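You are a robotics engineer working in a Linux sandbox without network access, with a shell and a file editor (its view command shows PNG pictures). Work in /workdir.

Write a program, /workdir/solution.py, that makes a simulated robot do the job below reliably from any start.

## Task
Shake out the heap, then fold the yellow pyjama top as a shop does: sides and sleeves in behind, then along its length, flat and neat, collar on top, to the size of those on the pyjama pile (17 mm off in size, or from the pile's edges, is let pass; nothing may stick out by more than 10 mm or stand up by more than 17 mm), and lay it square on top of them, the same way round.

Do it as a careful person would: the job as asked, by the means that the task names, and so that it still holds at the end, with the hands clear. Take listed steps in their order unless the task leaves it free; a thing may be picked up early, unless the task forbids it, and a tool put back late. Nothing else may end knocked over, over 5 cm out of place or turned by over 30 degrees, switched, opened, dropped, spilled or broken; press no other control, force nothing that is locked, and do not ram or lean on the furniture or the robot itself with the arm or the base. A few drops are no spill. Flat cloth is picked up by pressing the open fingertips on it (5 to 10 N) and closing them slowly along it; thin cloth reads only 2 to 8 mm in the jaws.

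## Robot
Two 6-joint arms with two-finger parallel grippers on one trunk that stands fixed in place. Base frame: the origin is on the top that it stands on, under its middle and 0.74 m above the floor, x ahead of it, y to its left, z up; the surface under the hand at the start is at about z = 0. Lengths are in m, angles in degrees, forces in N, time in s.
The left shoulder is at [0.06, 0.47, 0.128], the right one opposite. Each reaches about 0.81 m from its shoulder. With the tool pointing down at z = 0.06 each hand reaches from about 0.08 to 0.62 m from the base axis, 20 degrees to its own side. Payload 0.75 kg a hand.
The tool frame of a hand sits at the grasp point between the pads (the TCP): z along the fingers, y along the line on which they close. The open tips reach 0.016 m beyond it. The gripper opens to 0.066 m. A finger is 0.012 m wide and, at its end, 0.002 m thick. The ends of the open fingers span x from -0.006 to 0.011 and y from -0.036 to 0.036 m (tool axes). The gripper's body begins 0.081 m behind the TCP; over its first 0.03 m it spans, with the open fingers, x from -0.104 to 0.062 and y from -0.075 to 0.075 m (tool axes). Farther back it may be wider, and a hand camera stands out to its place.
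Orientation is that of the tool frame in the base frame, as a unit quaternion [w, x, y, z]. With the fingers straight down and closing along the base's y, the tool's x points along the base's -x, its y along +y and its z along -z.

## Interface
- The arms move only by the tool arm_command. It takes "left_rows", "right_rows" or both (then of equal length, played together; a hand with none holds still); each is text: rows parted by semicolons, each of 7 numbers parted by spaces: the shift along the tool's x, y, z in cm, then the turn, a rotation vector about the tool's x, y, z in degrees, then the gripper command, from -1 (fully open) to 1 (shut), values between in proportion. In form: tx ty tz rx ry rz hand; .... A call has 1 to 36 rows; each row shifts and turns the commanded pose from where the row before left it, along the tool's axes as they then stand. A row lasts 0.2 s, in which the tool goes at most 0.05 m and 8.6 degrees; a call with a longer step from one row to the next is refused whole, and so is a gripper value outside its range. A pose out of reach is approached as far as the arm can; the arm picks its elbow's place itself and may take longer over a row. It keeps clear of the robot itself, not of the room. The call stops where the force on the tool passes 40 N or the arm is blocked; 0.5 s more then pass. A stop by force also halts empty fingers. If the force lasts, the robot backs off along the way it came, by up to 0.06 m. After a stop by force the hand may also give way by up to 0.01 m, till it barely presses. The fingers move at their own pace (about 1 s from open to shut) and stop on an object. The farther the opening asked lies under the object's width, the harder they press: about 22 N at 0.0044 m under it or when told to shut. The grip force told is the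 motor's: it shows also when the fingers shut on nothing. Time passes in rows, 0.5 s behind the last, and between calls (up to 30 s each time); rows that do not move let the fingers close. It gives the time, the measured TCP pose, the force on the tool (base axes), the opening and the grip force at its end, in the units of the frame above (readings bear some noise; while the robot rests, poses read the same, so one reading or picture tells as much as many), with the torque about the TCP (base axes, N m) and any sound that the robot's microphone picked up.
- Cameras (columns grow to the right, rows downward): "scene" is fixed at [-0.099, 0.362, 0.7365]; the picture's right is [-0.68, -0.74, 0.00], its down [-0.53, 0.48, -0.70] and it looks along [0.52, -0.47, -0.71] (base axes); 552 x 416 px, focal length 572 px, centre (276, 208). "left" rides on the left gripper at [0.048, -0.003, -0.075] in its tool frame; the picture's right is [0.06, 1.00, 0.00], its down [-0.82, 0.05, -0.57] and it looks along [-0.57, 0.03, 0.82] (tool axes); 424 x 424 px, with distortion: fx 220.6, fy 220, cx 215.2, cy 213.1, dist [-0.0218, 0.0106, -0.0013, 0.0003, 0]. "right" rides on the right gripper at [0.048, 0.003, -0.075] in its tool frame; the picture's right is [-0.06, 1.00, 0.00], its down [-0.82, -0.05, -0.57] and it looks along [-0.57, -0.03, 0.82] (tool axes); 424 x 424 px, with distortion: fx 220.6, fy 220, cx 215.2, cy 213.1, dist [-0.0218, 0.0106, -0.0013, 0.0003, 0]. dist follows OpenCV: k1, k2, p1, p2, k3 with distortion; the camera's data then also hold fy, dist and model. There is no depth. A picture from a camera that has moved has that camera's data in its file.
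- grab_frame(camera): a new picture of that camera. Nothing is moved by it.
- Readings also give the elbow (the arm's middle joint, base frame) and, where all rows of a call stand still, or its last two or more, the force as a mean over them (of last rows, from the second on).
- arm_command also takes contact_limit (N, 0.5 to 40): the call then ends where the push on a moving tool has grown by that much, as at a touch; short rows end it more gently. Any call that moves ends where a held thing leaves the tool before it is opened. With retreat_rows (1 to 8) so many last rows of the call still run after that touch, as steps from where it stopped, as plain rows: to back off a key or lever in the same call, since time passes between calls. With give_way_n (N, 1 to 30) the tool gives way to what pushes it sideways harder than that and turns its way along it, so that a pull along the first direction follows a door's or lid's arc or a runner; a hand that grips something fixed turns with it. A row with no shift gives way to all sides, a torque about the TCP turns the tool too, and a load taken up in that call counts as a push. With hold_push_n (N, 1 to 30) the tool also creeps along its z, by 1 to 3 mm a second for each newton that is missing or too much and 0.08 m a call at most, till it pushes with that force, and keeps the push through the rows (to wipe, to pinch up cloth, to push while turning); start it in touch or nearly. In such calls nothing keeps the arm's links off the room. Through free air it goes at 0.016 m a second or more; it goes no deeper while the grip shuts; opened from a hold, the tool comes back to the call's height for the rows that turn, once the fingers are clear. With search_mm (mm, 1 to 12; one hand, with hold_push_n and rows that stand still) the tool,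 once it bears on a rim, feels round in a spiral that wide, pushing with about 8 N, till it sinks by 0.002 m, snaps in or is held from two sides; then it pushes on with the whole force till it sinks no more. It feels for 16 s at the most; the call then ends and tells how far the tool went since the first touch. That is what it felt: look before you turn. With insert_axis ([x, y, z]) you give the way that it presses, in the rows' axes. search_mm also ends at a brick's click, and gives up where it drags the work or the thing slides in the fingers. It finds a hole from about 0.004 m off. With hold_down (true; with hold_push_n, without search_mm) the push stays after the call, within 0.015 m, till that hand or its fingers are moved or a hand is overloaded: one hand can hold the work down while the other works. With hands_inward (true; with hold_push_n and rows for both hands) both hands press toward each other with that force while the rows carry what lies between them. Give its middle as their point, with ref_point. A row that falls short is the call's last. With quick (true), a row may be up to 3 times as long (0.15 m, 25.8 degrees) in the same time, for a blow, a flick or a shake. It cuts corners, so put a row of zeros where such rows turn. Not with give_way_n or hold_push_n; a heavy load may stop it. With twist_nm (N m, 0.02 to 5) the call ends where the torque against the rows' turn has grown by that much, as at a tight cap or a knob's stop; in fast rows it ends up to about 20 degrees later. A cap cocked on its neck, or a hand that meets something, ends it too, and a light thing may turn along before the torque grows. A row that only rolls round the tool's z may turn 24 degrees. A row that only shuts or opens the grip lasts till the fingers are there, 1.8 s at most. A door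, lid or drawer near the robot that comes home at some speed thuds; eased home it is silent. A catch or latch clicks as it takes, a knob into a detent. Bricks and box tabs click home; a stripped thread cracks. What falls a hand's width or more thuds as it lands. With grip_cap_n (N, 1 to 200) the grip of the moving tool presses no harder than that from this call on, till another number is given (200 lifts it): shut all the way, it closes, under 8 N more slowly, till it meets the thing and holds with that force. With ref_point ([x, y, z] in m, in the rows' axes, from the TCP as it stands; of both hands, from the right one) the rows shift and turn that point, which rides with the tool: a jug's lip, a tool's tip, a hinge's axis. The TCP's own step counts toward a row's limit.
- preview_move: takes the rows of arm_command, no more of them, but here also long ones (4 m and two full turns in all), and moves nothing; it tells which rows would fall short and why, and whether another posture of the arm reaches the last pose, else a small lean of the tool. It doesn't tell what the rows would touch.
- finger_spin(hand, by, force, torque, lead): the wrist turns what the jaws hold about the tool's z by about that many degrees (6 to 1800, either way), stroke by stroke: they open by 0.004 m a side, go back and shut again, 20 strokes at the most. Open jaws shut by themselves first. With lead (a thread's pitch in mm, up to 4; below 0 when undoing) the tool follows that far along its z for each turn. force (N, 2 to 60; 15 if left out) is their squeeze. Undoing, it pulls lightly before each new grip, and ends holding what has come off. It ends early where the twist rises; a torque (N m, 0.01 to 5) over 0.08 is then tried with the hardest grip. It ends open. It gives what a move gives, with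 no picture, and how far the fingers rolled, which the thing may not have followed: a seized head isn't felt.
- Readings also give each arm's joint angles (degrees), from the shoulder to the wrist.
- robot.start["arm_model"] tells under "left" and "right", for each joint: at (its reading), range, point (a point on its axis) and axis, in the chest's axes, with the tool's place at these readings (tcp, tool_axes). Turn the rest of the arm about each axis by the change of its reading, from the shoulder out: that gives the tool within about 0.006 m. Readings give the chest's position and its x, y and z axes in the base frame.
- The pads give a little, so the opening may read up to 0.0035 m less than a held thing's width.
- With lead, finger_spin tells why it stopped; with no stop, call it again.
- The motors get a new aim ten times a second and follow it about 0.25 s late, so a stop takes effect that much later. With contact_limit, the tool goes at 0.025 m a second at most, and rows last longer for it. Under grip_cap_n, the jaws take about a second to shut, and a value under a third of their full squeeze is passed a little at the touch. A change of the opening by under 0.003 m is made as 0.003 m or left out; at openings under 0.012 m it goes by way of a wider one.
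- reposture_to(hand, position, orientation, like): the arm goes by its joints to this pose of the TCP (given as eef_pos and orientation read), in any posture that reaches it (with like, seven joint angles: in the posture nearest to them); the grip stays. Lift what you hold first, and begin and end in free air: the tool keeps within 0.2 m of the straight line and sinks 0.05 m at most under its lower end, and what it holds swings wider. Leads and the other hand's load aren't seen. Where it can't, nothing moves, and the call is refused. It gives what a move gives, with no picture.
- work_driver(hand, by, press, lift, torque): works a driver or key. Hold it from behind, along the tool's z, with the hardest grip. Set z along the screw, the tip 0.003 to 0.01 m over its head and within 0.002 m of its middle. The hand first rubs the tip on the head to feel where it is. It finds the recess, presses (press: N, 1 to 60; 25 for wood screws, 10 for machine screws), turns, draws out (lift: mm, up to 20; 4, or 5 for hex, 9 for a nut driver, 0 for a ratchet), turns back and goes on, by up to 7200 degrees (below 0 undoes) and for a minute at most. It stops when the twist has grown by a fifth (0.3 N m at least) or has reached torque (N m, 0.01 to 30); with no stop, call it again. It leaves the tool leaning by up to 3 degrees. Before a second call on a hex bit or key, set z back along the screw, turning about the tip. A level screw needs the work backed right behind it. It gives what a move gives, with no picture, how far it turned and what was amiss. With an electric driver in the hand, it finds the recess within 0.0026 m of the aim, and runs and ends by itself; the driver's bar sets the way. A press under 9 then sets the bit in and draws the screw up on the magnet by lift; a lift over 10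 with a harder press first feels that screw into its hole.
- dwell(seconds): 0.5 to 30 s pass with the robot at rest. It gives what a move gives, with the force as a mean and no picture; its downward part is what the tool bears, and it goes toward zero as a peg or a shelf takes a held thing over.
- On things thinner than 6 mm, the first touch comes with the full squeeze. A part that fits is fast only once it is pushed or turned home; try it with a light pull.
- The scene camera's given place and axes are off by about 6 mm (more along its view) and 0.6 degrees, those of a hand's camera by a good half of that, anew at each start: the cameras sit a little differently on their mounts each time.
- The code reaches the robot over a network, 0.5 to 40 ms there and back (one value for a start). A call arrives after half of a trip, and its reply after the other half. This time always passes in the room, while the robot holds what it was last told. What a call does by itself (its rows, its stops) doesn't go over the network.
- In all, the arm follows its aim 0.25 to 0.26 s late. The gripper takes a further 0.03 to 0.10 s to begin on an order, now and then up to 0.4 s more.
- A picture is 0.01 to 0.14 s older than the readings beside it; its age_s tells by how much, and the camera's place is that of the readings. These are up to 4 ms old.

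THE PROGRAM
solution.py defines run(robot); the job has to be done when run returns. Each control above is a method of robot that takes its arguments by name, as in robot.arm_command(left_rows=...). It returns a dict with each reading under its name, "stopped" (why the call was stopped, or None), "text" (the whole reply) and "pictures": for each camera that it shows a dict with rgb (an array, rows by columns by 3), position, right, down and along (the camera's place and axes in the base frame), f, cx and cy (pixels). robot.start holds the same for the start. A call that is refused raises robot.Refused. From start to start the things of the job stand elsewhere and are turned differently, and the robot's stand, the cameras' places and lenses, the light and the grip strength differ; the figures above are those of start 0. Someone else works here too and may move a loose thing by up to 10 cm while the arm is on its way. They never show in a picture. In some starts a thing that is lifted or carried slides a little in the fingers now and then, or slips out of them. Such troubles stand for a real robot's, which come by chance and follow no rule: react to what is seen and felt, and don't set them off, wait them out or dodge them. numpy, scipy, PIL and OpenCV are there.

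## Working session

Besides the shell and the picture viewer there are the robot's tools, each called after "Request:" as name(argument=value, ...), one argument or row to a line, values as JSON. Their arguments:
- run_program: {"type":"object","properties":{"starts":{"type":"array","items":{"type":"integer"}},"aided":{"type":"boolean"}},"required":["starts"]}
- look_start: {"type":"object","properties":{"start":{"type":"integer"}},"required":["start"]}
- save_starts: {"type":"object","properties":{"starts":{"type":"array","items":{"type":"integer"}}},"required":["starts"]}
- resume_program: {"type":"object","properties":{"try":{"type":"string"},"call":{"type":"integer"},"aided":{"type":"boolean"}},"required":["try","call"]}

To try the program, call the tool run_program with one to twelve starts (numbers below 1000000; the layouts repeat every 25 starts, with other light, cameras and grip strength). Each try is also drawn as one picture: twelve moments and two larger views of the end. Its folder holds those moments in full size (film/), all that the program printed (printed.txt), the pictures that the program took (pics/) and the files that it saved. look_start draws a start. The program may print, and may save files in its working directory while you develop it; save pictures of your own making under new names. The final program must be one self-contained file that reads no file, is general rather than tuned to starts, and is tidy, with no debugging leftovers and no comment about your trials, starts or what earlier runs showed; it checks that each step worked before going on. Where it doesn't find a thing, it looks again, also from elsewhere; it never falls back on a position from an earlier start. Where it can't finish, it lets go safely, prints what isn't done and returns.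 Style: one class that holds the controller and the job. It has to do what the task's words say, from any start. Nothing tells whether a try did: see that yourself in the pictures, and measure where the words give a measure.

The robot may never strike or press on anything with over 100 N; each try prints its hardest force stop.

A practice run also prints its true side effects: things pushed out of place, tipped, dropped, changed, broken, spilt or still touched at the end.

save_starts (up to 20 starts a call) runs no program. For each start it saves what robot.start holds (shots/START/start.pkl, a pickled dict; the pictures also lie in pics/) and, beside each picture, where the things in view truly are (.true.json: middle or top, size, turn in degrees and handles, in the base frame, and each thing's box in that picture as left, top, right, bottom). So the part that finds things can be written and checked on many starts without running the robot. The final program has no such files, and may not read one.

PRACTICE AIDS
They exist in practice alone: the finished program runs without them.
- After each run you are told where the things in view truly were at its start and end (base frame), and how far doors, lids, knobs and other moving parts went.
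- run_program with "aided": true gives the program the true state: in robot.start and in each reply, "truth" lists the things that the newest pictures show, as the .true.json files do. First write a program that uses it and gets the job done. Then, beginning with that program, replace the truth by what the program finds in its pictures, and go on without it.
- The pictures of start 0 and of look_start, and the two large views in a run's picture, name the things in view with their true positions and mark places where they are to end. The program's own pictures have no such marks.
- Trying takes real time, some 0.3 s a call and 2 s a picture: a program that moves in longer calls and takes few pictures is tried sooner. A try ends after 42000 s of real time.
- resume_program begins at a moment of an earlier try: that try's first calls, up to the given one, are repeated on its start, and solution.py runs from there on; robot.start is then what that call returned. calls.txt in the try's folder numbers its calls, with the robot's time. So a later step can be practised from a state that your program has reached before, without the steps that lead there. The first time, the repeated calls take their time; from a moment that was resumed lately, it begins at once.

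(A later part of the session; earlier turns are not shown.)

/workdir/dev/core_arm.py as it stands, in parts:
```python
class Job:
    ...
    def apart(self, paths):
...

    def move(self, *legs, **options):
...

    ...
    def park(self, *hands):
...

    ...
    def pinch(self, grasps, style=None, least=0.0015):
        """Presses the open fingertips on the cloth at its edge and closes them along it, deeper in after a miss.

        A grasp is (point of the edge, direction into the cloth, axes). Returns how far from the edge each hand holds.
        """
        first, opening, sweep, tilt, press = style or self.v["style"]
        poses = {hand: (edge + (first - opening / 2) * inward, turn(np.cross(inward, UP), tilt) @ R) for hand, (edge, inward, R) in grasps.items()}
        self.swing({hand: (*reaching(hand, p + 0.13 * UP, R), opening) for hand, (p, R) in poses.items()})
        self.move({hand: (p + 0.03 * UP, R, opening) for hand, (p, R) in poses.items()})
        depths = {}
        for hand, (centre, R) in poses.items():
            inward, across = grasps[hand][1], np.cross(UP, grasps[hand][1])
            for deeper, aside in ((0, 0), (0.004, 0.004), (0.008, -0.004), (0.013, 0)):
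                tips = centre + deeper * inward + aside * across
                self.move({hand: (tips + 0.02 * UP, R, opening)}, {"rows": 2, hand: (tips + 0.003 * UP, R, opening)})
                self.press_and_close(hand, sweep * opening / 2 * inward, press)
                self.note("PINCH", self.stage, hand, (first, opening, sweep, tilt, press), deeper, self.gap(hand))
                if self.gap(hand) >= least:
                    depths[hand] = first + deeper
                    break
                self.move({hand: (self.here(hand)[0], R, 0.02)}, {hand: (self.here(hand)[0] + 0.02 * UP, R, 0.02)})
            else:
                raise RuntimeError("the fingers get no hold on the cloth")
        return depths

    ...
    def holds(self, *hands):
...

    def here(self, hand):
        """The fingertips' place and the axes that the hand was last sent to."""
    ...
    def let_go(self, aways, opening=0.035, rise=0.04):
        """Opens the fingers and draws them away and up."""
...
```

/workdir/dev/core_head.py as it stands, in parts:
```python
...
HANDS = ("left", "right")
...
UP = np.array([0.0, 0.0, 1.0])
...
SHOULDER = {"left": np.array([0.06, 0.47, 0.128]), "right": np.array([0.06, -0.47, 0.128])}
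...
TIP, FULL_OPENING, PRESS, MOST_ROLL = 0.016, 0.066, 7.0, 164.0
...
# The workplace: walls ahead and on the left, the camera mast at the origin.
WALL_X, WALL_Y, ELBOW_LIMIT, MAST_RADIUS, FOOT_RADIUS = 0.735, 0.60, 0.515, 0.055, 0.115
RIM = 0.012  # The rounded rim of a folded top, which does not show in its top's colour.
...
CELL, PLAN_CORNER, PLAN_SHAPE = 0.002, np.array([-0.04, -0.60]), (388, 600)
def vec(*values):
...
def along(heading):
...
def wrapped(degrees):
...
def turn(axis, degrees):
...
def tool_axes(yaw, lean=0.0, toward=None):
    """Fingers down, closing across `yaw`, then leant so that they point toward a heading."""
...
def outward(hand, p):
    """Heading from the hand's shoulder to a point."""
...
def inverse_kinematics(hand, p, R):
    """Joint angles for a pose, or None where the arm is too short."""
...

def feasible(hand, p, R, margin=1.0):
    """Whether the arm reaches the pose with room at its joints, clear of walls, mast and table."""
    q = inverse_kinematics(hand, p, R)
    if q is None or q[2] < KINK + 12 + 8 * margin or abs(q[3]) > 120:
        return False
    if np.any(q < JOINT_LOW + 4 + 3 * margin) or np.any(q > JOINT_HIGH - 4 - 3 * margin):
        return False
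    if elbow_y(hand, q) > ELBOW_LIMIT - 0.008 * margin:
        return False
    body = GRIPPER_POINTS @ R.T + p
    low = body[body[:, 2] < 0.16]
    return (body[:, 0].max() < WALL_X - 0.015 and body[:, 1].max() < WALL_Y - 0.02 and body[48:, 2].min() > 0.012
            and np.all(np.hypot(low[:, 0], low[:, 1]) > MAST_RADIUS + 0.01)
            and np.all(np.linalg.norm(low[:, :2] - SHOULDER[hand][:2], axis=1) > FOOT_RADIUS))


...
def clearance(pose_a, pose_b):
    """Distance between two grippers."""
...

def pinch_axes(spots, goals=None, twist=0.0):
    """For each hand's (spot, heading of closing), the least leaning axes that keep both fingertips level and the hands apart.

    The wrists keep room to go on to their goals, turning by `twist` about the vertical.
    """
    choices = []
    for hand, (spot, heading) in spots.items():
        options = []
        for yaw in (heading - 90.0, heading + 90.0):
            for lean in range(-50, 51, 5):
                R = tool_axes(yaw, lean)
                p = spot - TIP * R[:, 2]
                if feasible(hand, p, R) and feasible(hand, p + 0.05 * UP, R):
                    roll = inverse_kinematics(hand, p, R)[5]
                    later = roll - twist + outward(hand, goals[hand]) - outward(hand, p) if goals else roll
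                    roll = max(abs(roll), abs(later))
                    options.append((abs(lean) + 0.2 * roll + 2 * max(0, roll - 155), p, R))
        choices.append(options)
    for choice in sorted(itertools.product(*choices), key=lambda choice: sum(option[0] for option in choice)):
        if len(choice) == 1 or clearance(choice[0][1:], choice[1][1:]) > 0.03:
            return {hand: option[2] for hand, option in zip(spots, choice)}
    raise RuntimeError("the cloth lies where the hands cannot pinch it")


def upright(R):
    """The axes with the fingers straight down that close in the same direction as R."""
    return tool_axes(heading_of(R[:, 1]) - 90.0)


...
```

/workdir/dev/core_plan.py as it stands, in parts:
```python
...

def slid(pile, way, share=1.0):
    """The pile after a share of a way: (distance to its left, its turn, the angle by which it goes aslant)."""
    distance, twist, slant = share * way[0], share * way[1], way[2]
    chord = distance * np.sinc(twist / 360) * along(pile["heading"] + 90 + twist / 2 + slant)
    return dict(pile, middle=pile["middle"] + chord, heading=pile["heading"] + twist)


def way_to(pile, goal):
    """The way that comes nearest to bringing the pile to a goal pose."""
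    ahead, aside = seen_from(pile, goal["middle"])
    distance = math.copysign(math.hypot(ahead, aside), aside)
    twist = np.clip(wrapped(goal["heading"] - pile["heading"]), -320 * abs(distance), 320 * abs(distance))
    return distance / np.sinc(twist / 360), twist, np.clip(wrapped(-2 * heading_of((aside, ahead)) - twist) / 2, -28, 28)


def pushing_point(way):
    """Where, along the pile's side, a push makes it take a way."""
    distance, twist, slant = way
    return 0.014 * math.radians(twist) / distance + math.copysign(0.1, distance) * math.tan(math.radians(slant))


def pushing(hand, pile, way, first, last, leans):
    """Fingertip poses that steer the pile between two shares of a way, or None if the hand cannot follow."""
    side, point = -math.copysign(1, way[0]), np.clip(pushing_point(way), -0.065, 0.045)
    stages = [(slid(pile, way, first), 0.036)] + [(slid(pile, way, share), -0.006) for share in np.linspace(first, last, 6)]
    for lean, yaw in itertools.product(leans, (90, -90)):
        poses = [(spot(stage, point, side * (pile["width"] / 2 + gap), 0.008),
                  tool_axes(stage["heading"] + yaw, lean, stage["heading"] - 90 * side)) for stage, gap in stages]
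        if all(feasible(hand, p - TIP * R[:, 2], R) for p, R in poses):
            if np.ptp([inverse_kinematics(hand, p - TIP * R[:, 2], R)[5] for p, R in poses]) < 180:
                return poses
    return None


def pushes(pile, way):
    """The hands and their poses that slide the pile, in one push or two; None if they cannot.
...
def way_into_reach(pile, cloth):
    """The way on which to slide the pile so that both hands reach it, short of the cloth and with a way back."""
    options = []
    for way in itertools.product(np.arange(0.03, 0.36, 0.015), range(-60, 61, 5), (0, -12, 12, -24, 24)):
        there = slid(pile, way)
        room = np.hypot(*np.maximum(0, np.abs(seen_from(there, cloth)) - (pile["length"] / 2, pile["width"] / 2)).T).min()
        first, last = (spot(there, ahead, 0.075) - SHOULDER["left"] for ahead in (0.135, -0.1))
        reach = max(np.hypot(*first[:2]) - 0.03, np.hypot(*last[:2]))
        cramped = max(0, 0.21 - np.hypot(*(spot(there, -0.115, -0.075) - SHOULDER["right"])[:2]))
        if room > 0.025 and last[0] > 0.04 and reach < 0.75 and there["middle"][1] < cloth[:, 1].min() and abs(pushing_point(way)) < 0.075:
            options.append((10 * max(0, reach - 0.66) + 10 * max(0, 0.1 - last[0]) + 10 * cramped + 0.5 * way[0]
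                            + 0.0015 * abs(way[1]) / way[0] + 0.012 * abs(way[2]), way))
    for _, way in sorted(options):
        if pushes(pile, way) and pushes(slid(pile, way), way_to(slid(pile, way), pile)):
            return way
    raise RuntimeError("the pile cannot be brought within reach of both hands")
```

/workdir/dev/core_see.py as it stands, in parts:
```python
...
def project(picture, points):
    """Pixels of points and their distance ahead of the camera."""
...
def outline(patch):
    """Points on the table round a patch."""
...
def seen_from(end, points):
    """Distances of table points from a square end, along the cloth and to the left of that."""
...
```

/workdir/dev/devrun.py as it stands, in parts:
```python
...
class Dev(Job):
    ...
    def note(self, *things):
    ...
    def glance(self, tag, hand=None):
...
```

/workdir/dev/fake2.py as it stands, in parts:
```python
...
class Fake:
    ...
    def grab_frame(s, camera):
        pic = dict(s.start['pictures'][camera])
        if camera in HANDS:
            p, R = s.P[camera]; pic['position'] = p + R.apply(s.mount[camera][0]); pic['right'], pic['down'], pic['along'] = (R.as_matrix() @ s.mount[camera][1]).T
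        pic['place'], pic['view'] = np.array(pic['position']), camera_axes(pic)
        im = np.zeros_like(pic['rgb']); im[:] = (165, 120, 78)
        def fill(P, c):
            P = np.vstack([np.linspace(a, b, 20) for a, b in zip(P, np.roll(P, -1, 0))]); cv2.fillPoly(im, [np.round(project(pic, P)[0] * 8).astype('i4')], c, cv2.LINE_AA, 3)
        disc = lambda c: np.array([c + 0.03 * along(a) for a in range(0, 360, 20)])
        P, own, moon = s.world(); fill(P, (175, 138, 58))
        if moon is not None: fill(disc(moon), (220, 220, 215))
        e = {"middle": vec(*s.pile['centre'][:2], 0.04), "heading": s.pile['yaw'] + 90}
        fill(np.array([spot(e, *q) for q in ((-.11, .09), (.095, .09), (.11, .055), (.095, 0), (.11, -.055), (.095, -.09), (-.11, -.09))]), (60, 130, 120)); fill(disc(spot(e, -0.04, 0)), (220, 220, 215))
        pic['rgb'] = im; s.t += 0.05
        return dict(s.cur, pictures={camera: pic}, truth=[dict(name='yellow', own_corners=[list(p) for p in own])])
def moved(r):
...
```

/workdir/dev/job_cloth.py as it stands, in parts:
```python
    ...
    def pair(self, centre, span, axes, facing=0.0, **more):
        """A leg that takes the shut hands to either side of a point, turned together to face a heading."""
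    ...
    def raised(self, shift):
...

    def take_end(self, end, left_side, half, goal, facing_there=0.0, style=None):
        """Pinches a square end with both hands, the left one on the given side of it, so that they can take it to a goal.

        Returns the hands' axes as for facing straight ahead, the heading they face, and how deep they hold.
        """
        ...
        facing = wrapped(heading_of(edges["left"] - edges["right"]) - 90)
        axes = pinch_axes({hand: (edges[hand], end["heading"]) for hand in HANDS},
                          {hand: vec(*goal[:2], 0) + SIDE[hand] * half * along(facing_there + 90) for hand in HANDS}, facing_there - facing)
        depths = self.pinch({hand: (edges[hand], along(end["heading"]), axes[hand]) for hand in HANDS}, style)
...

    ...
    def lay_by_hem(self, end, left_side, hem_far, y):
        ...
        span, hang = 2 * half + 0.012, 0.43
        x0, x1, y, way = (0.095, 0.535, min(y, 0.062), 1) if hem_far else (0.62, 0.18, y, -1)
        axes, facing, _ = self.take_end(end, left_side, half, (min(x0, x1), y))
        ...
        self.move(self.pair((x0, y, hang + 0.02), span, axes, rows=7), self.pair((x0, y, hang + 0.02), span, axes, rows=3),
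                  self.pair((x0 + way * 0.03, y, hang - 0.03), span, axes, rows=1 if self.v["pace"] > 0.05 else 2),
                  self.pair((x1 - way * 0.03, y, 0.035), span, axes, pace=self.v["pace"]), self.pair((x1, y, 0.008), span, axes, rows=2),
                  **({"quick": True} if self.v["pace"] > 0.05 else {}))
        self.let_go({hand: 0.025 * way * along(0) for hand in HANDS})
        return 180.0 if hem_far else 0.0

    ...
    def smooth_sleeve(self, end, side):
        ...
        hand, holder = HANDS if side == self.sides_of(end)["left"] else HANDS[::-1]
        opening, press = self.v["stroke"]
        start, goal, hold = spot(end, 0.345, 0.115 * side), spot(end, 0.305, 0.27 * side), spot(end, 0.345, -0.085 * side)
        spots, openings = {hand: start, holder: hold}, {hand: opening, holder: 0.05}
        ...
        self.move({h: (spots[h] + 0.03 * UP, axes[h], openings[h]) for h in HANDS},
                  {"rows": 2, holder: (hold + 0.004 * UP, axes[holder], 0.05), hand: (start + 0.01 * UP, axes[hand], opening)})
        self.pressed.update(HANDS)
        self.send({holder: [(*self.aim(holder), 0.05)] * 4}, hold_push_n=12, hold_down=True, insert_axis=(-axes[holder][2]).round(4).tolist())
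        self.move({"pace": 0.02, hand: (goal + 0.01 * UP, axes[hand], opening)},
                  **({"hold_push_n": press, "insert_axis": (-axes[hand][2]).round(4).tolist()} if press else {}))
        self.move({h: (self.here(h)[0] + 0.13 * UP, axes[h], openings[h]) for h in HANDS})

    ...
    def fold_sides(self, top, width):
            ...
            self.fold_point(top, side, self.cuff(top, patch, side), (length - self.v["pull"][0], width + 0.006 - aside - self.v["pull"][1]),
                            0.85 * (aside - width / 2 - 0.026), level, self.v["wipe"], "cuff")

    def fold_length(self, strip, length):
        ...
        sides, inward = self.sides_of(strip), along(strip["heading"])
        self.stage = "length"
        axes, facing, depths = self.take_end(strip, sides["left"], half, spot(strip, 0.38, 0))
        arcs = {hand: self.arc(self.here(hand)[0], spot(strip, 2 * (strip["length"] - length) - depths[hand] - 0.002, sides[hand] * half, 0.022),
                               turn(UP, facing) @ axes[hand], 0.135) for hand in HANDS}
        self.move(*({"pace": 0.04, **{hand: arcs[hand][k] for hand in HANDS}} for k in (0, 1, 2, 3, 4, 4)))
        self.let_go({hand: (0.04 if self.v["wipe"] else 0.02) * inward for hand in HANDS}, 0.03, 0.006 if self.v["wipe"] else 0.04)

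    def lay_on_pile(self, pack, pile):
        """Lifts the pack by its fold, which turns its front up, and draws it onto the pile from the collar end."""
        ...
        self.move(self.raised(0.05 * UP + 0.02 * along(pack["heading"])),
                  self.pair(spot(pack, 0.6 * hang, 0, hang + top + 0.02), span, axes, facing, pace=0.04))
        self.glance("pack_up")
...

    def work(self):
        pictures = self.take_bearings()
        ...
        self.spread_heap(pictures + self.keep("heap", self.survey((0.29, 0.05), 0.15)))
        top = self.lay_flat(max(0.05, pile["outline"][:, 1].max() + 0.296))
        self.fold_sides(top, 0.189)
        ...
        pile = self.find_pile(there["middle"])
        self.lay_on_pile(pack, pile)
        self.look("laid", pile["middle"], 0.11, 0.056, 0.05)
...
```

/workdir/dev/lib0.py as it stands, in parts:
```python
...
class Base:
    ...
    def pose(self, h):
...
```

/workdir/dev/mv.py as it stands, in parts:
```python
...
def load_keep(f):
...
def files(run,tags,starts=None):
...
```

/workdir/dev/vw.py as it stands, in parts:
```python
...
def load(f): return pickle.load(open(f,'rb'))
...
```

```bash
cd /workdir/dev
cp job_cloth.py job_cloth_v5.py; python3 - <<'E'
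s=open('core_head.py').read()
s=s.replace('''def feasible(hand, p, R, margin=1.0):
    """Whether the arm reaches the pose with room at its joints, clear of walls, mast and table."""''','''def feasible(hand, p, R, margin=1.0, floor=0.012):
    """Whether the arm reaches the pose with room at its joints, clear of walls, mast and table."""''')
s=s.replace('''body[48:, 2].min() > 0.012
            and np.all(np.hypot(low[:, 0], low[:, 1]) > MAST_RADIUS + 0.01)''','''body[48:, 2].min() > floor
            and np.all(np.hypot(low[:, 0], low[:, 1]) > np.interp(low[:, 2], (0.07, 0.11), (MAST_RADIUS, MAST_RADIUS / 2)))''')
s=s.replace("0.735, 0.60, 0.515, 0.055, 0.115","0.735, 0.60, 0.515, 0.06, 0.115")
a=s.index("def pinch_axes"); b=s.index("def upright")
s=s[:a]+'''def pinch_axes(spots, goals=None, twist=0.0, floor=0.012):
    """For each hand's (spot, heading of closing), the least leaning axes that keep both fingertips level and the hands apart.

    The wrists keep room to go on to their goals, turning by `twist` about the vertical.
    """
    choices = []
    for hand, (spot, heading) in spots.items():
        options = []
        for yaw, skew, lean in itertools.product((heading - 90.0, heading + 90.0), (0, -10, 10, -20, 20), range(-50, 51, 5)):
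            R = tool_axes(yaw + skew, lean)
            p = spot - TIP * R[:, 2]
            if feasible(hand, p, R, 1.0, floor) and feasible(hand, p + 0.05 * UP, R):
                roll = inverse_kinematics(hand, p, R)[5]
                later = roll - twist + outward(hand, goals[hand]) - outward(hand, p) if goals else roll
                roll = max(abs(roll), abs(later))
                options.append((abs(lean) + 1.3 * abs(skew) + 0.2 * roll + 2 * max(0, roll - 155), p, R))
        choices.append(options)
    for choice in sorted(itertools.product(*choices), key=lambda choice: sum(option[0] for option in choice))[:4000]:
        if len(choice) == 1 or clearance(choice[0][1:], choice[1][1:]) > 0.03:
            return {hand: option[2] for hand, option in zip(spots, choice)}
    raise RuntimeError("the cloth lies where the hands cannot pinch it")


'''+s[b:]
open('core_head.py','w').write(s)

s=open('core_arm.py').read()
s=s.replace('''        poses = {hand: (edge + (first''','''        grasps = {hand: (edge, R[:, 1] * np.sign(R[:, 1] @ inward), R) for hand, (edge, inward, R) in grasps.items()}
        poses = {hand: (edge + (first''')
open('core_arm.py','w').write(s)

s=open('core_plan.py').read()
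a=s.index("def slid("); b=s.index("def pushing(")
s=s[:a]+'''def slid(pile, way, share=1.0):
    """The pile after a share of a way: (distance to its left, its turn)."""
    distance, twist = share * way[0], share * way[1]
    chord = distance * np.sinc(twist / 360) * along(pile["heading"] + 90 + twist / 2)
    return dict(pile, middle=pile["middle"] + chord, heading=pile["heading"] + twist)


def way_to(pile, goal):
    """The way that comes nearest to bringing the pile to a goal pose."""
    def misses(way):
        there = slid(pile, way)
        return np.append((there["middle"] - goal["middle"])[:2], 0.0015 * wrapped(there["heading"] - goal["heading"]))

    distance, twist = least_squares(misses, (seen_from(pile, goal["middle"])[1], 0.0), x_scale=(0.01, 5)).x
    return distance, np.clip(twist, -300 * abs(distance), 300 * abs(distance))


def pushing_point(way):
    """Where, along the pile's side, a push makes it take a way."""
    return 0.014 * math.radians(way[1]) / way[0]


'''+s[b:]
s=s.replace('side * (pile["width"] / 2 + gap), 0.008)','side * (pile["width"] / 2 + gap), 0.012)')
s=s.replace("range(-60, 61, 5), (0, -12, 12, -24, 24)):","range(-60, 61, 5)):")
s=s.replace("for ahead in (0.135, -0.1))","for ahead in (-0.12, 0.085))")
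s=s.replace("reach = max(np.hypot(*first[:2]) - 0.03, np.hypot(*last[:2]))","reach = max(np.hypot(*first[:2]) - 0.02, np.hypot(*last[:2]))")
s=s.replace("cramped = max(0, 0.21 -","cramped = max(0, 0.19 -")
s=s.replace("last[0] > 0.04","first[0] > 0.0").replace("0.1 - last[0]","0.08 - first[0]").replace(" + 0.012 * abs(way[2]), way",", way")
open('core_plan.py','w').write(s)

s=open('job_cloth.py').read()
s=s.replace("def take_end(self, end, left_side, half, goal, facing_there=0.0, style=None):","def take_end(self, end, left_side, half, goal, facing_there=0.0, style=None, floor=0.012):")
s=s.replace("for hand in HANDS}, facing_there - facing)","for hand in HANDS}, facing_there - facing, floor)")
s=s.replace("(0.095, 0.535, min(y, 0.062), 1)","(0.092, 0.53, min(y, 0.062), 1)")
s=s.replace('''rows=1 if self.v["pace"] > 0.05 else 2)''','rows=2)').replace('pace=self.v["pace"])','pace=0.04)').replace(''',
                  **({"quick": True} if self.v["pace"] > 0.05 else {}))''',')')
s=s.replace('''        opening, press = self.v["stroke"]
''','''        opening, level = 0.03, self.v["stroke"]
''')
s=s.replace("hand: (start + 0.01 * UP, axes[hand], opening)})","hand: (start + level * UP, axes[hand], opening)})")
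a=s.index('        self.move({"pace": 0.02, hand: (goal + 0.01'); b=s.index('        self.move({h: (self.here(h)[0] + 0.13')
s=s[:a]+'''        self.move({"pace": 0.02, hand: (0.35 * start + 0.65 * goal + level * UP, axes[hand], opening)},
                  {"pace": 0.01, hand: (goal + 0.02 * UP, axes[hand], opening)})
'''+s[b:]
s=s.replace('level, self.v["wipe"], "cuff")','level, False, "cuff")')
s=s.replace('''self.let_go({hand: (0.04 if self.v["wipe"] else 0.02) * inward for hand in HANDS}, 0.03, 0.006 if self.v["wipe"] else 0.04)''','''self.let_go({hand: 0.01 * inward for hand in HANDS}, 0.03)''')
s=s.replace('''        self.stage = "length"
        axes, facing, depths = self.take_end(strip, sides["left"], half, spot(strip, 0.38, 0))''','''        self.stage = "length"
        axes, facing, depths = self.take_end(strip, sides["left"], half, spot(strip, 0.38, 0), style=self.v["hem"])''')
s=s.replace('''                               turn(UP, facing) @ axes[hand], 0.135)''','''                               turn(UP, facing) @ axes[hand], self.v["arch"])''')
a=s.index("    def lay_on_pile"); b=s.index("    def work(self)")
s=s[:a]+'''    def lay_on_pile(self, pack, patch, pile):
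        """Lifts the pack by its open end, which turns its front up, and lays it on the pile from the fold on."""
        half, top, heading = min(pack["width"], 0.2) / 2 - self.v["inset"], 0.042, pile["heading"]
        local = seen_from(pack, outline(patch))
        edge = np.mean([local[np.abs(local[:, 1] - side * half) < 0.005, 0].max() for side in (1, -1)])
        end = {"middle": spot(pack, edge, 0), "heading": pack["heading"] + 180}
        self.stage = "pack"
        for style in (self.v["pack"], (0.05, 0.064, 1, 6, 8)):
            axes, facing, depths = self.take_end(end, 1, half, spot(pile, 0.08, 0), heading, style, 0.055)
            self.move(self.raised(0.07 * UP + 0.015 * along(end["heading"])))
            self.glance("pack_lift")
            truth = self.truth()
            self.note("LIFT", edge, truth["neck"], truth["own_corners"])
            if self.holds(*HANDS) and truth["neck"][2] > 0.025 or style[0] == 0.05:
                break
            self.move(self.raised(-0.05 * UP - 0.015 * along(end["heading"])))
            self.let_go({hand: -0.01 * along(end["heading"]) for hand in HANDS})
        axes, span, hang = {hand: upright(axes[hand]) for hand in HANDS}, 2 * half + 0.004, edge - np.mean(list(depths.values()))
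        fold = -pack["length"] / 2
        self.move(self.pair(spot(end, 0.6 * hang, 0, hang + top + 0.04), span, axes, facing, pace=0.04))
        self.glance("pack_up")
        over = self.pair(spot(pile, fold, 0, top + hang + 0.035), span, axes, heading, pace=0.035)
        self.move(over, dict(over, rows=3))
        self.glance("pack_over")
        self.move(self.pair(spot(pile, fold + 0.01, 0, top + hang - 0.005), span, axes, heading, pace=0.03),
                  *(self.pair(spot(pile, fold + hang * ahead, 0, top + 0.016 + hang * high), span, axes, heading, pace=0.03)
                    for ahead, high in ((0.55, 0.58), (0.92, 0.12), (1, 0))),
                  self.pair(spot(pile, fold + hang, 0, top + 0.016), span, axes, heading, rows=2))
        self.glance("pack_down")
        self.let_go({hand: self.v["brush"] * along(heading) for hand in HANDS}, 0.032, 0.008)

'''+s[b:]
s=s.replace("self.lay_on_pile(pack, pile)","self.lay_on_pile(pack, patch, pile)")
s=s.replace("max(0.05, pile[","max(0.045, pile[")
open('job_cloth.py','w').write(s)
s=open('fake2.py').read()
s=s.replace("own_corners=[list(p) for p in own]","neck=[0,0,1], own_corners=[list(p) for p in own]")
open('fake2.py','w').write(s)
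E
cat > v6.py <<'E'


def variant(s):
    k = [0, 2, 1, 5, 3, 8, 4, 9, 6, 11, 7, 20].index(s)
    return dict(style=(0.026, 0.04, 1, 4, 7), stroke=(0.009, 0.011)[k // 2 % 2], first=(0.025, 0.04)[k // 6], rise=(0.068, 0.08)[k // 3 % 2],
                pull=(0.02, 0.011), hem=((0.026, 0.04, 1, 4, 7), (0.028, 0.048, 1, 8, 7))[(k + k // 2) % 2], arch=(0.135, 0.11)[k // 4 % 2],
                pack=((0.032, 0.05, 1, 5, 7), (0.042, 0.06, 1, 7, 7), (0.03, 0.052, 1, 10, 7))[(k + k // 3) % 3], inset=(0.02, 0.028)[k // 2 % 2], brush=(0.04, 0.015)[(k + k // 4) % 2])
E
./mk job_pile.py job_cloth.py devrun.py v6.py
cat > /tmp/t2.py <<'E'
import sys,os,time
exec(open('/workdir/dev/fake2.py').read().split("if __name__")[0])
os.chdir('/tmp'); rng=np.random.default_rng(0)
lean=lambda ps:[(h[0],round(math.degrees(math.acos(-p[0][1][2,2])))) for h,p in ps]
for n,x,y,h in json.load(open('/workdir/dev/piles.json'))[int(sys.argv[1])::2]:
    pile=dict(middle=vec(x,y,0),heading=h,length=0.229,width=0.189); t=time.time()
    yc=min(0.062,max(0.045,max(spot(pile,a,0.09)[1] for a in (-0.11,0.09))+0.29))
    patch=np.zeros(PLAN_SHAPE,'u1'); patch[int((0.115+.04)/CELL):int((0.345+.04)/CELL),int((yc-.097+.6)/CELL):int((yc+.097+.6)/CELL)]=1
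    try:
        w=way_into_reach(pile,outline(patch)[::5]); th=slid(pile,w); b=way_to(th,pile); res=[]
        for k in range(3):
            r=Fake(0); job=ns['Dev'](r); job.v=ns['variant']((0,1,3)[k]); job.glance=lambda t:None; job.last_truth=dict(neck=[0,0,1],own_corners=0); job.park(*HANDS)
            p2=dict(th,middle=th['middle']+(0,1,-1)[k]*vec(0.01,-0.01,0),heading=th['heading']-(0,1,-1)[k]*4)
            try: job.lay_on_pile(dict(middle=vec(0.345,yc,0),heading=180+(0,4,-4)[k],width=0.19,length=0.23),patch,p2); res.append('ok')
            except RuntimeError as e: res.append(str(e)[4:])
        print(n,h,th['middle'][:2].round(2),np.round(w,2),[round(float(np.linalg.norm((spot(th,a,0.075)-SHOULDER['left'])[:2])),2) for a in (-0.12,0.085)],lean(pushes(pile,w)),lean(pushes(th,b)),res)
    except RuntimeError as e: print(n,yc,e)
E
time (python3 /tmp/t2.py 0 > /tmp/a.txt 2>&1 & python3 /tmp/t2.py 1 > /tmp/b.txt 2>&1; wait); cat /tmp/a.txt /tmp/b.txt | sort -n | cut -c1-220
```

```text
0 2 [ 0.35 -0.18] [ 0.19 10.  ] [0.62, 0.66] [('r', 30)] [('r', 30)] ['ok', 'ok', 'right hand cannot reach [ 0.11 -0.02  0.02]']
1 15 [ 0.27 -0.21] [ 0.22 -5.  ] [0.63, 0.65] [('r', 30)] [('r', 30)] ['ok', 'ok', 'right hand cannot reach [ 0.11 -0.02  0.02]']
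2 21 [ 0.3  -0.22] [0.22 0.  ] [0.67, 0.66] [('r', 30)] [('r', 30)] ['ok', 'ok', 'right hand cannot reach [ 0.11 -0.02  0.02]']
3 31 [ 0.2  -0.19] [  0.18 -20.  ] [0.61, 0.61] [('r', 10)] [('r', 30)] ['ok', 'right hand cannot reach [ 0.12 -0.03  0.02]', 'right hand cannot reach [ 0.11 -0.01  0.02]']
4 -27 [ 0.44 -0.15] [ 0.27 60.  ] [0.67, 0.66] [('r', 30)] [('r', 10)] ['ok', 'ok', 'right hand cannot reach [ 0.11 -0.02  0.02]']
5 13 [ 0.31 -0.19] [0.22 0.  ] [0.63, 0.65] [('r', 30)] [('r', 30)] ['ok', 'ok', 'right hand cannot reach [ 0.11 -0.02  0.02]']
6 0 [ 0.34 -0.19] [ 0.24 15.  ] [0.63, 0.66] [('r', 30)] [('r', 30)] ['ok', 'ok', 'right hand cannot reach [ 0.11 -0.02  0.02]']
7 29 [ 0.28 -0.22] [ 0.15 -5.  ] [0.67, 0.64] [('r', 30)] [('r', 30)] ['ok', 'right hand cannot reach [ 0.12 -0.03  0.02]', 'right hand cannot reach [ 0.11 -0.01  0.02]']
8 1 [ 0.39 -0.16] [ 0.26 20.  ] [0.63, 0.66] [('r', 30)] [('r', 25)] ['ok', 'ok', 'right hand cannot reach [ 0.11 -0.02  0.02]']
9 -2 [ 0.28 -0.19] [0.16 5.  ] [0.6, 0.65] [('r', 30)] [('r', 30)] ['ok', 'ok', 'right hand cannot reach [ 0.11 -0.02  0.02]']
10 15 [ 0.35 -0.19] [0.19 0.  ] [0.63, 0.66] [('r', 30)] [('r', 30)] ['ok', 'ok', 'right hand cannot reach [ 0.11 -0.02  0.02]']
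11 3 [ 0.39 -0.18] [ 0.29 25.  ] [0.66, 0.65] [('r', 30)] [('r', 30)] ['ok', 'ok', 'right hand cannot reach [ 0.11 -0.02  0.02]']
12 -15 [ 0.36 -0.18] [ 0.19 30.  ] [0.63, 0.66] [('r', 30)] [('r', 25)] ['ok', 'ok', 'right hand cannot reach [ 0.11 -0.02  0.02]']
13 32 [ 0.37 -0.18] [0.18 0.  ] [0.68, 0.64] [('r', 30)] [('r', 30)] ['ok', 'right hand cannot reach [ 0.12 -0.03  0.02]', 'right hand cannot reach [ 0.11 -0.01  0.01]']
14 20 [ 0.26 -0.19] [  0.21 -25.  ] [0.58, 0.66] [('r', 10)] [('r', 30)] ['ok', 'ok', 'right hand cannot reach [ 0.11 -0.02  0.02]']
15 -14 [ 0.39 -0.15] [ 0.19 30.  ] [0.61, 0.65] [('r', 30)] [('l', 40), ('r', 25)] ['ok', 'right hand cannot reach [ 0.12 -0.03  0.02]', 'right hand cannot reach [ 0.11 -0.01  0.01]']
16 -16 [ 0.38 -0.18] [ 0.21 35.  ] [0.64, 0.66] [('r', 30)] [('r', 25)] ['ok', 'ok', 'right hand cannot reach [ 0.11 -0.02  0.02]']
17 -13 [ 0.3  -0.18] [ 0.18 20.  ] [0.6, 0.65] [('r', 30)] [('r', 30)] ['ok', 'ok', 'right hand cannot reach [ 0.11 -0.02  0.02]']
18 -12 [ 0.41 -0.16] [ 0.24 40.  ] [0.66, 0.65] [('r', 30)] [('l', 40), ('r', 25)] ['ok', 'ok', 'right hand cannot reach [ 0.11 -0.02  0.02]']
19 -17 [ 0.41 -0.15] [ 0.22 40.  ] [0.64, 0.66] [('r', 30)] [('r', 10)] ['ok', 'ok', 'right hand cannot reach [ 0.11 -0.02  0.02]']
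20 0.062 the pile cannot be brought within reach of both hands
21 34 [ 0.32 -0.2 ] [ 0.26 -5.  ] [0.68, 0.64] [('r', 30)] [('r', 30)] ['ok', 'ok', 'right hand cannot reach [ 0.11 -0.02  0.02]']
22 -7 [ 0.42 -0.16] [ 0.19 35.  ] [0.66, 0.66] [('r', 30)] [('r', 15)] ['ok', 'ok', 'right hand cannot reach [ 0.11 -0.02  0.02]']
23 -23 [ 0.43 -0.16] [ 0.27 55.  ] [0.67, 0.66] [('r', 30)] [('r', 15)] ['ok', 'ok', 'right hand cannot reach [ 0.11 -0.02  0.02]']
24 19 [ 0.34 -0.19] [0.21 0.  ] [0.64, 0.65] [('r', 30)] [('r', 30)] ['ok', 'ok', 'right hand cannot reach [ 0.11 -0.02  0.02]']
real	0m10.674s
user	0m20.355s
sys	0m0.131s
```

```bash
cd /workdir; python3 - <<'E'
exec(open('/workdir/dev/mv.py').read().split("if __name__")[0])
d=load_keep(files('015',['strip'],['5'])[0]); ims=[]
for p in d['pics'][:2]:
    im=cv2.resize(p['rgb'],None,fx=3,fy=3,interpolation=cv2.INTER_CUBIC); im=np.clip(im*1.5,0,255).astype('u1')
    for r,z,c in ((0.04,0,(255,0,0)),(0.04,0.025,(0,255,0)),(0.03,0.06,(0,255,255))):
        P=project(p,np.array([r*along(a)+z*UP for a in range(0,361,10)]))[0]*3+1
        cv2.polylines(im,[P.astype('i4')],False,c,1)
    for z in np.arange(0,0.13,0.02):
        q=(project(p,vec(0,0,z)[None])[0][0]*3+1).astype(int); cv2.circle(im,tuple(q.tolist()),3,(255,255,0),-1)
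    q=(project(p,vec(0,0,0.04)[None])[0][0]*3).astype(int); im=cv2.copyMakeBorder(im,250,250,250,250,0)
    ims.append(im[q[1]:q[1]+500,q[0]:q[0]+500][::-1,::-1])
cv2.imwrite('pics/v.png',np.hstack(ims)[...,::-1])
E
```

```text
(no output)
```

View /workdir/pics/v.png

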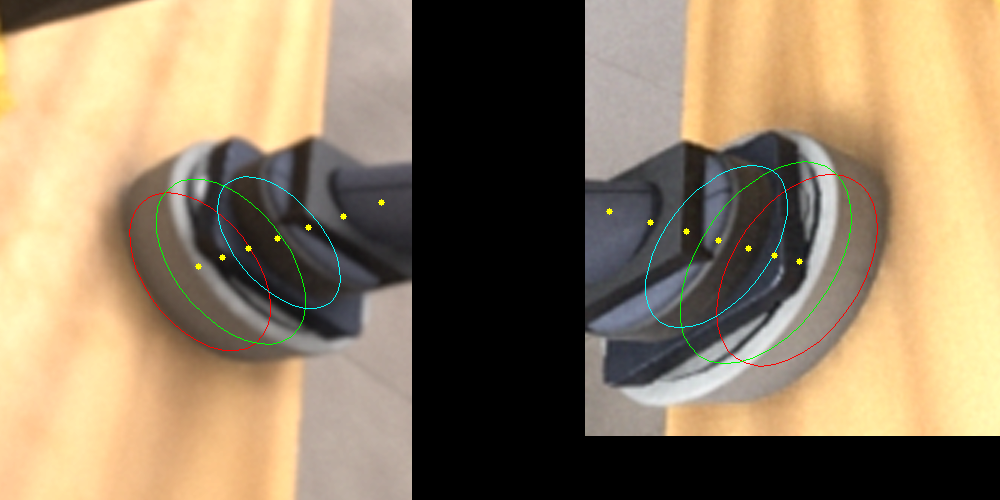

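```bash
cd /workdir/dev; wc -l *.py; cat mk; cat core_head.py
```

```text
    40 ba.py
    36 ba2.py
    53 ba3.py
   221 core_arm.py
   220 core_arm_v3.py
    90 core_cam.py
   233 core_head.py
    80 core_plan.py
   163 core_see.py
    65 devrun.py
    16 e1.py
    37 e2.py
    41 e3.py
    59 e4.py
    24 fake.py
    72 fake2.py
    11 gv.py
    35 hm.py
   225 job_cloth.py
   223 job_cloth_v5.py
    31 job_pile.py
   197 lib0.py
    21 mv.py
    37 push.py
    26 tl.py
     4 v0.py
     4 v1.py
     6 v2.py
     6 v3.py
     7 v4.py
     7 v5.py
     7 v6.py
    47 vw.py
   180 x1.py
   209 x2.py
   183 x3.py
   210 xp.py
    12 xp2.py
  3138 total
#!/bin/bash
cd /workdir/dev; cat core_head.py core_cam.py core_see.py core_plan.py core_arm.py "$@" > ../solution.py
"""Shakes out a crumpled pyjama top, folds it as a shop does and lays it on the pile."""
import itertools
import math

import cv2
import numpy as np
from scipy.ndimage import map_coordinates
from scipy.optimize import least_squares
from scipy.spatial.transform import Rotation

cv2.setNumThreads(1)

HANDS = ("left", "right")
SIDE = {"left": 1.0, "right": -1.0}
UP = np.array([0.0, 0.0, 1.0])

# The arms: link lengths, the kink of the upper arm, joint ranges.
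SHOULDER = {"left": np.array([0.06, 0.47, 0.128]), "right": np.array([0.06, -0.47, 0.128])}
UPPER_ARM, FOREARM, WRIST, KINK = 0.3059, 0.30, 0.20, 11.31
JOINT_LOW = np.array([-175.0, -104.0, 2.0, -175.0, 8.0, -175.0])
JOINT_HIGH = np.array([175.0, 70.0, 178.0, 175.0, 126.0, 175.0])
JOINT_SIGN = {"left": np.array([-1, 1, 1, -1, 1, -1]), "right": np.ones(6)}
TIP, FULL_OPENING, PRESS, MOST_ROLL = 0.016, 0.066, 7.0, 164.0
# Boxes (x, y and z ranges in tool axes) that enclose fingers, rail, camera mount and wrist.
GRIPPER = np.array([[(-0.012, 0.012), (-0.04, 0.04), (-0.08, 0.0)],
                    [(-0.035, 0.062), (-0.075, 0.075), (-0.112, -0.078)],
                    [(-0.125, 0.03), (-0.035, 0.035), (-0.17, -0.08)],
                    [(-0.04, 0.04), (-0.04, 0.04), (-0.24, -0.11)]])
GRIPPER_POINTS = np.vstack([np.stack(np.meshgrid(*(np.linspace(*r, n) for r, n in zip(box, (4, 4, 3)))), -1).reshape(-1, 3)
                            for box in GRIPPER])

# The workplace: walls ahead and on the left, the camera mast at the origin.
WALL_X, WALL_Y, ELBOW_LIMIT, MAST_RADIUS, FOOT_RADIUS = 0.735, 0.60, 0.515, 0.06, 0.115
RIM = 0.012  # The rounded rim of a folded top, which does not show in its top's colour.

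# The plan view of the table: rows run along x, columns along y.
CELL, PLAN_CORNER, PLAN_SHAPE = 0.002, np.array([-0.04, -0.60]), (388, 600)


def vec(*values):
    return np.array(values, float)


def unit(v):
    return np.asarray(v, float) / (np.linalg.norm(v) + 1e-12)


def heading_of(v):
    return math.degrees(math.atan2(v[1], v[0]))


def along(heading):
    return vec(math.cos(math.radians(heading)), math.sin(math.radians(heading)), 0.0)


def wrapped(degrees):
    return (degrees + 180.0) % 360.0 - 180.0


def turn(axis, degrees):
    return cv2.Rodrigues(unit(axis) * math.radians(degrees))[0]


def rotvec(R):
    return Rotation.from_matrix(R).as_rotvec()


def tool_axes(yaw, lean=0.0, toward=None):
    """Fingers down, closing across `yaw`, then leant so that they point toward a heading."""
    down = turn(UP, yaw) @ np.diag([-1.0, 1.0, -1.0])
    return turn(along((yaw if toward is None else toward) - 90.0), lean) @ down


def outward(hand, p):
    """Heading from the hand's shoulder to a point."""
    return heading_of(np.asarray(p)[:2] - SHOULDER[hand][:2])


def forward_kinematics(hand, q):
    """TCP, tool axes, and a point and the direction of every joint's axis."""
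    ahead, across = along(q[0]), along(q[0] + 90.0)
    upper, fore = math.radians(q[1] + KINK), math.radians(q[1] + q[2])
    elbow = SHOULDER[hand] + UPPER_ARM * (math.sin(upper) * ahead + math.cos(upper) * UP)
    forearm = math.sin(fore) * ahead + math.cos(fore) * UP
    wrist = elbow + FOREARM * forearm
    rolled = tool_axes(q[0], 180.0 - q[1] - q[2]) @ turn(UP, q[3])
    R = rolled @ turn((0, 1, 0), q[4]) @ turn(UP, q[5])
    points = np.array([SHOULDER[hand], SHOULDER[hand], elbow, wrist, wrist, wrist])
    return wrist + WRIST * R[:, 2], R, points, np.array([UP, across, across, forearm, rolled[:, 1], R[:, 2]])


def inverse_kinematics(hand, p, R):
    """Joint angles for a pose, or None where the arm is too short."""
    w = p - WRIST * R[:, 2] - SHOULDER[hand]
    d = np.linalg.norm(w)
    if not 0.1 < d < UPPER_ARM + FOREARM - 1e-4:
        return None
    upper = math.degrees(math.atan2(math.hypot(w[0], w[1]), w[2])
                         - math.acos((UPPER_ARM ** 2 + d * d - FOREARM ** 2) / (2 * UPPER_ARM * d)))
    bend = 180.0 - math.degrees(math.acos((UPPER_ARM ** 2 + FOREARM ** 2 - d * d) / (2 * UPPER_ARM * FOREARM)))
    M = tool_axes(heading_of(w), 180.0 - upper - bend).T @ R
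    wrist = np.degrees([math.atan2(M[1, 2], M[0, 2]), math.acos(np.clip(M[2, 2], -1, 1)), math.atan2(M[2, 1], -M[2, 0])])
    return vec(heading_of(w), upper - KINK, bend + KINK, *wrist)


def elbow_y(hand, q):
    return SHOULDER[hand][1] + UPPER_ARM * math.sin(math.radians(q[1] + KINK)) * math.sin(math.radians(q[0]))


def off_the_wall(hand, q):
    """Joint angles with the upper arm brought forward until the elbow clears the wall."""
    while elbow_y(hand, q) > ELBOW_LIMIT and q[1] < -KINK:
        q = q + (0, 1, -1, 0, 0, 0)
    return q


def feasible(hand, p, R, margin=1.0, floor=0.012):
    """Whether the arm reaches the pose with room at its joints, clear of walls, mast and table."""
    q = inverse_kinematics(hand, p, R)
    if q is None or q[2] < KINK + 12 + 8 * margin or abs(q[3]) > 120:
        return False
    if np.any(q < JOINT_LOW + 4 + 3 * margin) or np.any(q > JOINT_HIGH - 4 - 3 * margin):
        return False
    if elbow_y(hand, q) > ELBOW_LIMIT - 0.008 * margin:
        return False
    body = GRIPPER_POINTS @ R.T + p
    low = body[body[:, 2] < 0.16]
    return (body[:, 0].max() < WALL_X - 0.015 and body[:, 1].max() < WALL_Y - 0.02 and body[48:, 2].min() > floor
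            and np.all(np.hypot(low[:, 0], low[:, 1]) > np.interp(low[:, 2], (0.07, 0.11), (MAST_RADIUS, MAST_RADIUS / 2)))
            and np.all(np.linalg.norm(low[:, :2] - SHOULDER[hand][:2], axis=1) > FOOT_RADIUS))


def leant_into_reach(hand, p, R, margin=1.0, roll=None):
    """The orientation nearest to R, leaning along the arm, in which the hand reaches p; the wrist goes on from `roll`."""
    axis = along(outward(hand, p) - 90.0)
    for lean in sorted(range(-60, 101, 2), key=abs):
        leant = turn(axis, lean) @ R
        q = inverse_kinematics(hand, p, leant)
        if q is not None:
            wanted = q[5] if roll is None else roll + wrapped(q[5] - roll)
            leant = leant @ turn(UP, np.clip(wanted, -MOST_ROLL, MOST_ROLL) - wanted)
            if feasible(hand, p, leant, margin):
                return leant
    raise RuntimeError(f"the {hand} hand cannot reach {np.round(p, 2)}")


def clearance(pose_a, pose_b):
    """Distance between two grippers."""
    nearest = np.inf
    for (p, R), (q, S) in ((pose_a, pose_b), (pose_b, pose_a)):
        local = ((GRIPPER_POINTS @ R.T + p - q) @ S)[:, None]
        outside = np.maximum(0.0, np.maximum(GRIPPER[:, :, 0] - local, local - GRIPPER[:, :, 1]))
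        nearest = min(nearest, np.linalg.norm(outside, axis=2).min())
    return nearest


def between(pose_a, pose_b, share):
    return (pose_a[0] + share * (pose_b[0] - pose_a[0]),
            pose_a[1] @ cv2.Rodrigues(share * rotvec(pose_a[1].T @ pose_b[1]))[0])


def rows_between(pose_a, pose_b, pace, degrees):
    return max(1, math.ceil(np.linalg.norm(pose_b[0] - pose_a[0]) / pace),
               math.ceil(np.degrees(np.linalg.norm(rotvec(pose_a[1].T @ pose_b[1]))) / degrees))


def reaching(hand, tips, R, roll=None):
    """The TCP pose that puts the fingertips at a point, leaning from R no more than the arm needs."""
    for _ in range(2):
        R = leant_into_reach(hand, tips - TIP * R[:, 2], R, roll=roll)
    return tips - TIP * R[:, 2], R


def pinch_axes(spots, goals=None, twist=0.0, floor=0.012):
    """For each hand's (spot, heading of closing), the least leaning axes that keep both fingertips level and the hands apart.

    The wrists keep room to go on to their goals, turning by `twist` about the vertical.
    """
    choices = []
    for hand, (spot, heading) in spots.items():
        options = []
        for yaw, skew, lean in itertools.product((heading - 90.0, heading + 90.0), (0, -10, 10, -20, 20), range(-50, 51, 5)):
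            R = tool_axes(yaw + skew, lean)
            p = spot - TIP * R[:, 2]
            if feasible(hand, p, R, 1.0, floor) and feasible(hand, p + 0.05 * UP, R):
                roll = inverse_kinematics(hand, p, R)[5]
                later = roll - twist + outward(hand, goals[hand]) - outward(hand, p) if goals else roll
                roll = max(abs(roll), abs(later))
                options.append((abs(lean) + 1.3 * abs(skew) + 0.2 * roll + 2 * max(0, roll - 155), p, R))
        choices.append(options)
    for choice in sorted(itertools.product(*choices), key=lambda choice: sum(option[0] for option in choice))[:4000]:
        if len(choice) == 1 or clearance(choice[0][1:], choice[1][1:]) > 0.03:
            return {hand: option[2] for hand, option in zip(spots, choice)}
    raise RuntimeError("the cloth lies where the hands cannot pinch it")


def upright(R):
    """The axes with the fingers straight down that close in the same direction as R."""
    return tool_axes(heading_of(R[:, 1]) - 90.0)


def looking_at(hand, p, target, tilt=6.0, roll=0.0):
    """Tool axes that point the fingers from p at a target, rolled about them and tilted back."""
    z = unit(target - p)
    x = -along(outward(hand, p))
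    x = unit(x - z * (x @ z))
    return np.stack([x, np.cross(z, x), z], 1) @ turn(UP, roll) @ turn((0, 1, 0), tilt)


def view_pose(hand, p, target):
    """A pose at or near p from which the hand's camera has a target in its free view."""
    for _ in range(60):
        R = looking_at(hand, p, target)
        if feasible(hand, p, R):
            return p, R
        p = p + 0.01 * unit(vec(0.16, 0.34 * SIDE[hand], 0.3) - p)
    raise RuntimeError(f"the {hand} hand cannot look at {np.round(target, 2)}")


def bearing_views(hand, skip, count=13):
    """Poses that look at the table from places, tilts and rolls which differ widely."""
    poses = []
    for k in itertools.count(500 * skip):
        ahead, aside, high, tilt, roll = (0.5 + k * np.sqrt([2, 3, 5, 7, 11])) % 1
        target = vec(0.3, 0.04, 0.03) if hand == "left" or len(poses) % 2 else vec(0.38, -0.3, 0.0)
        p = vec(0.18 + 0.36 * ahead, SIDE[hand] * (0.42 * aside - 0.05), 0.2 + 0.22 * high)
        R = looking_at(hand, p, target, 25 * tilt - 3, 160 * roll - 80)
        if R[2, 2] < -0.6 and feasible(hand, p, R, 2):
            poses.append((roll, (p, R)))
        if len(poses) == count:
            return [pose for _, pose in sorted(poses, key=lambda item: item[0])]
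```

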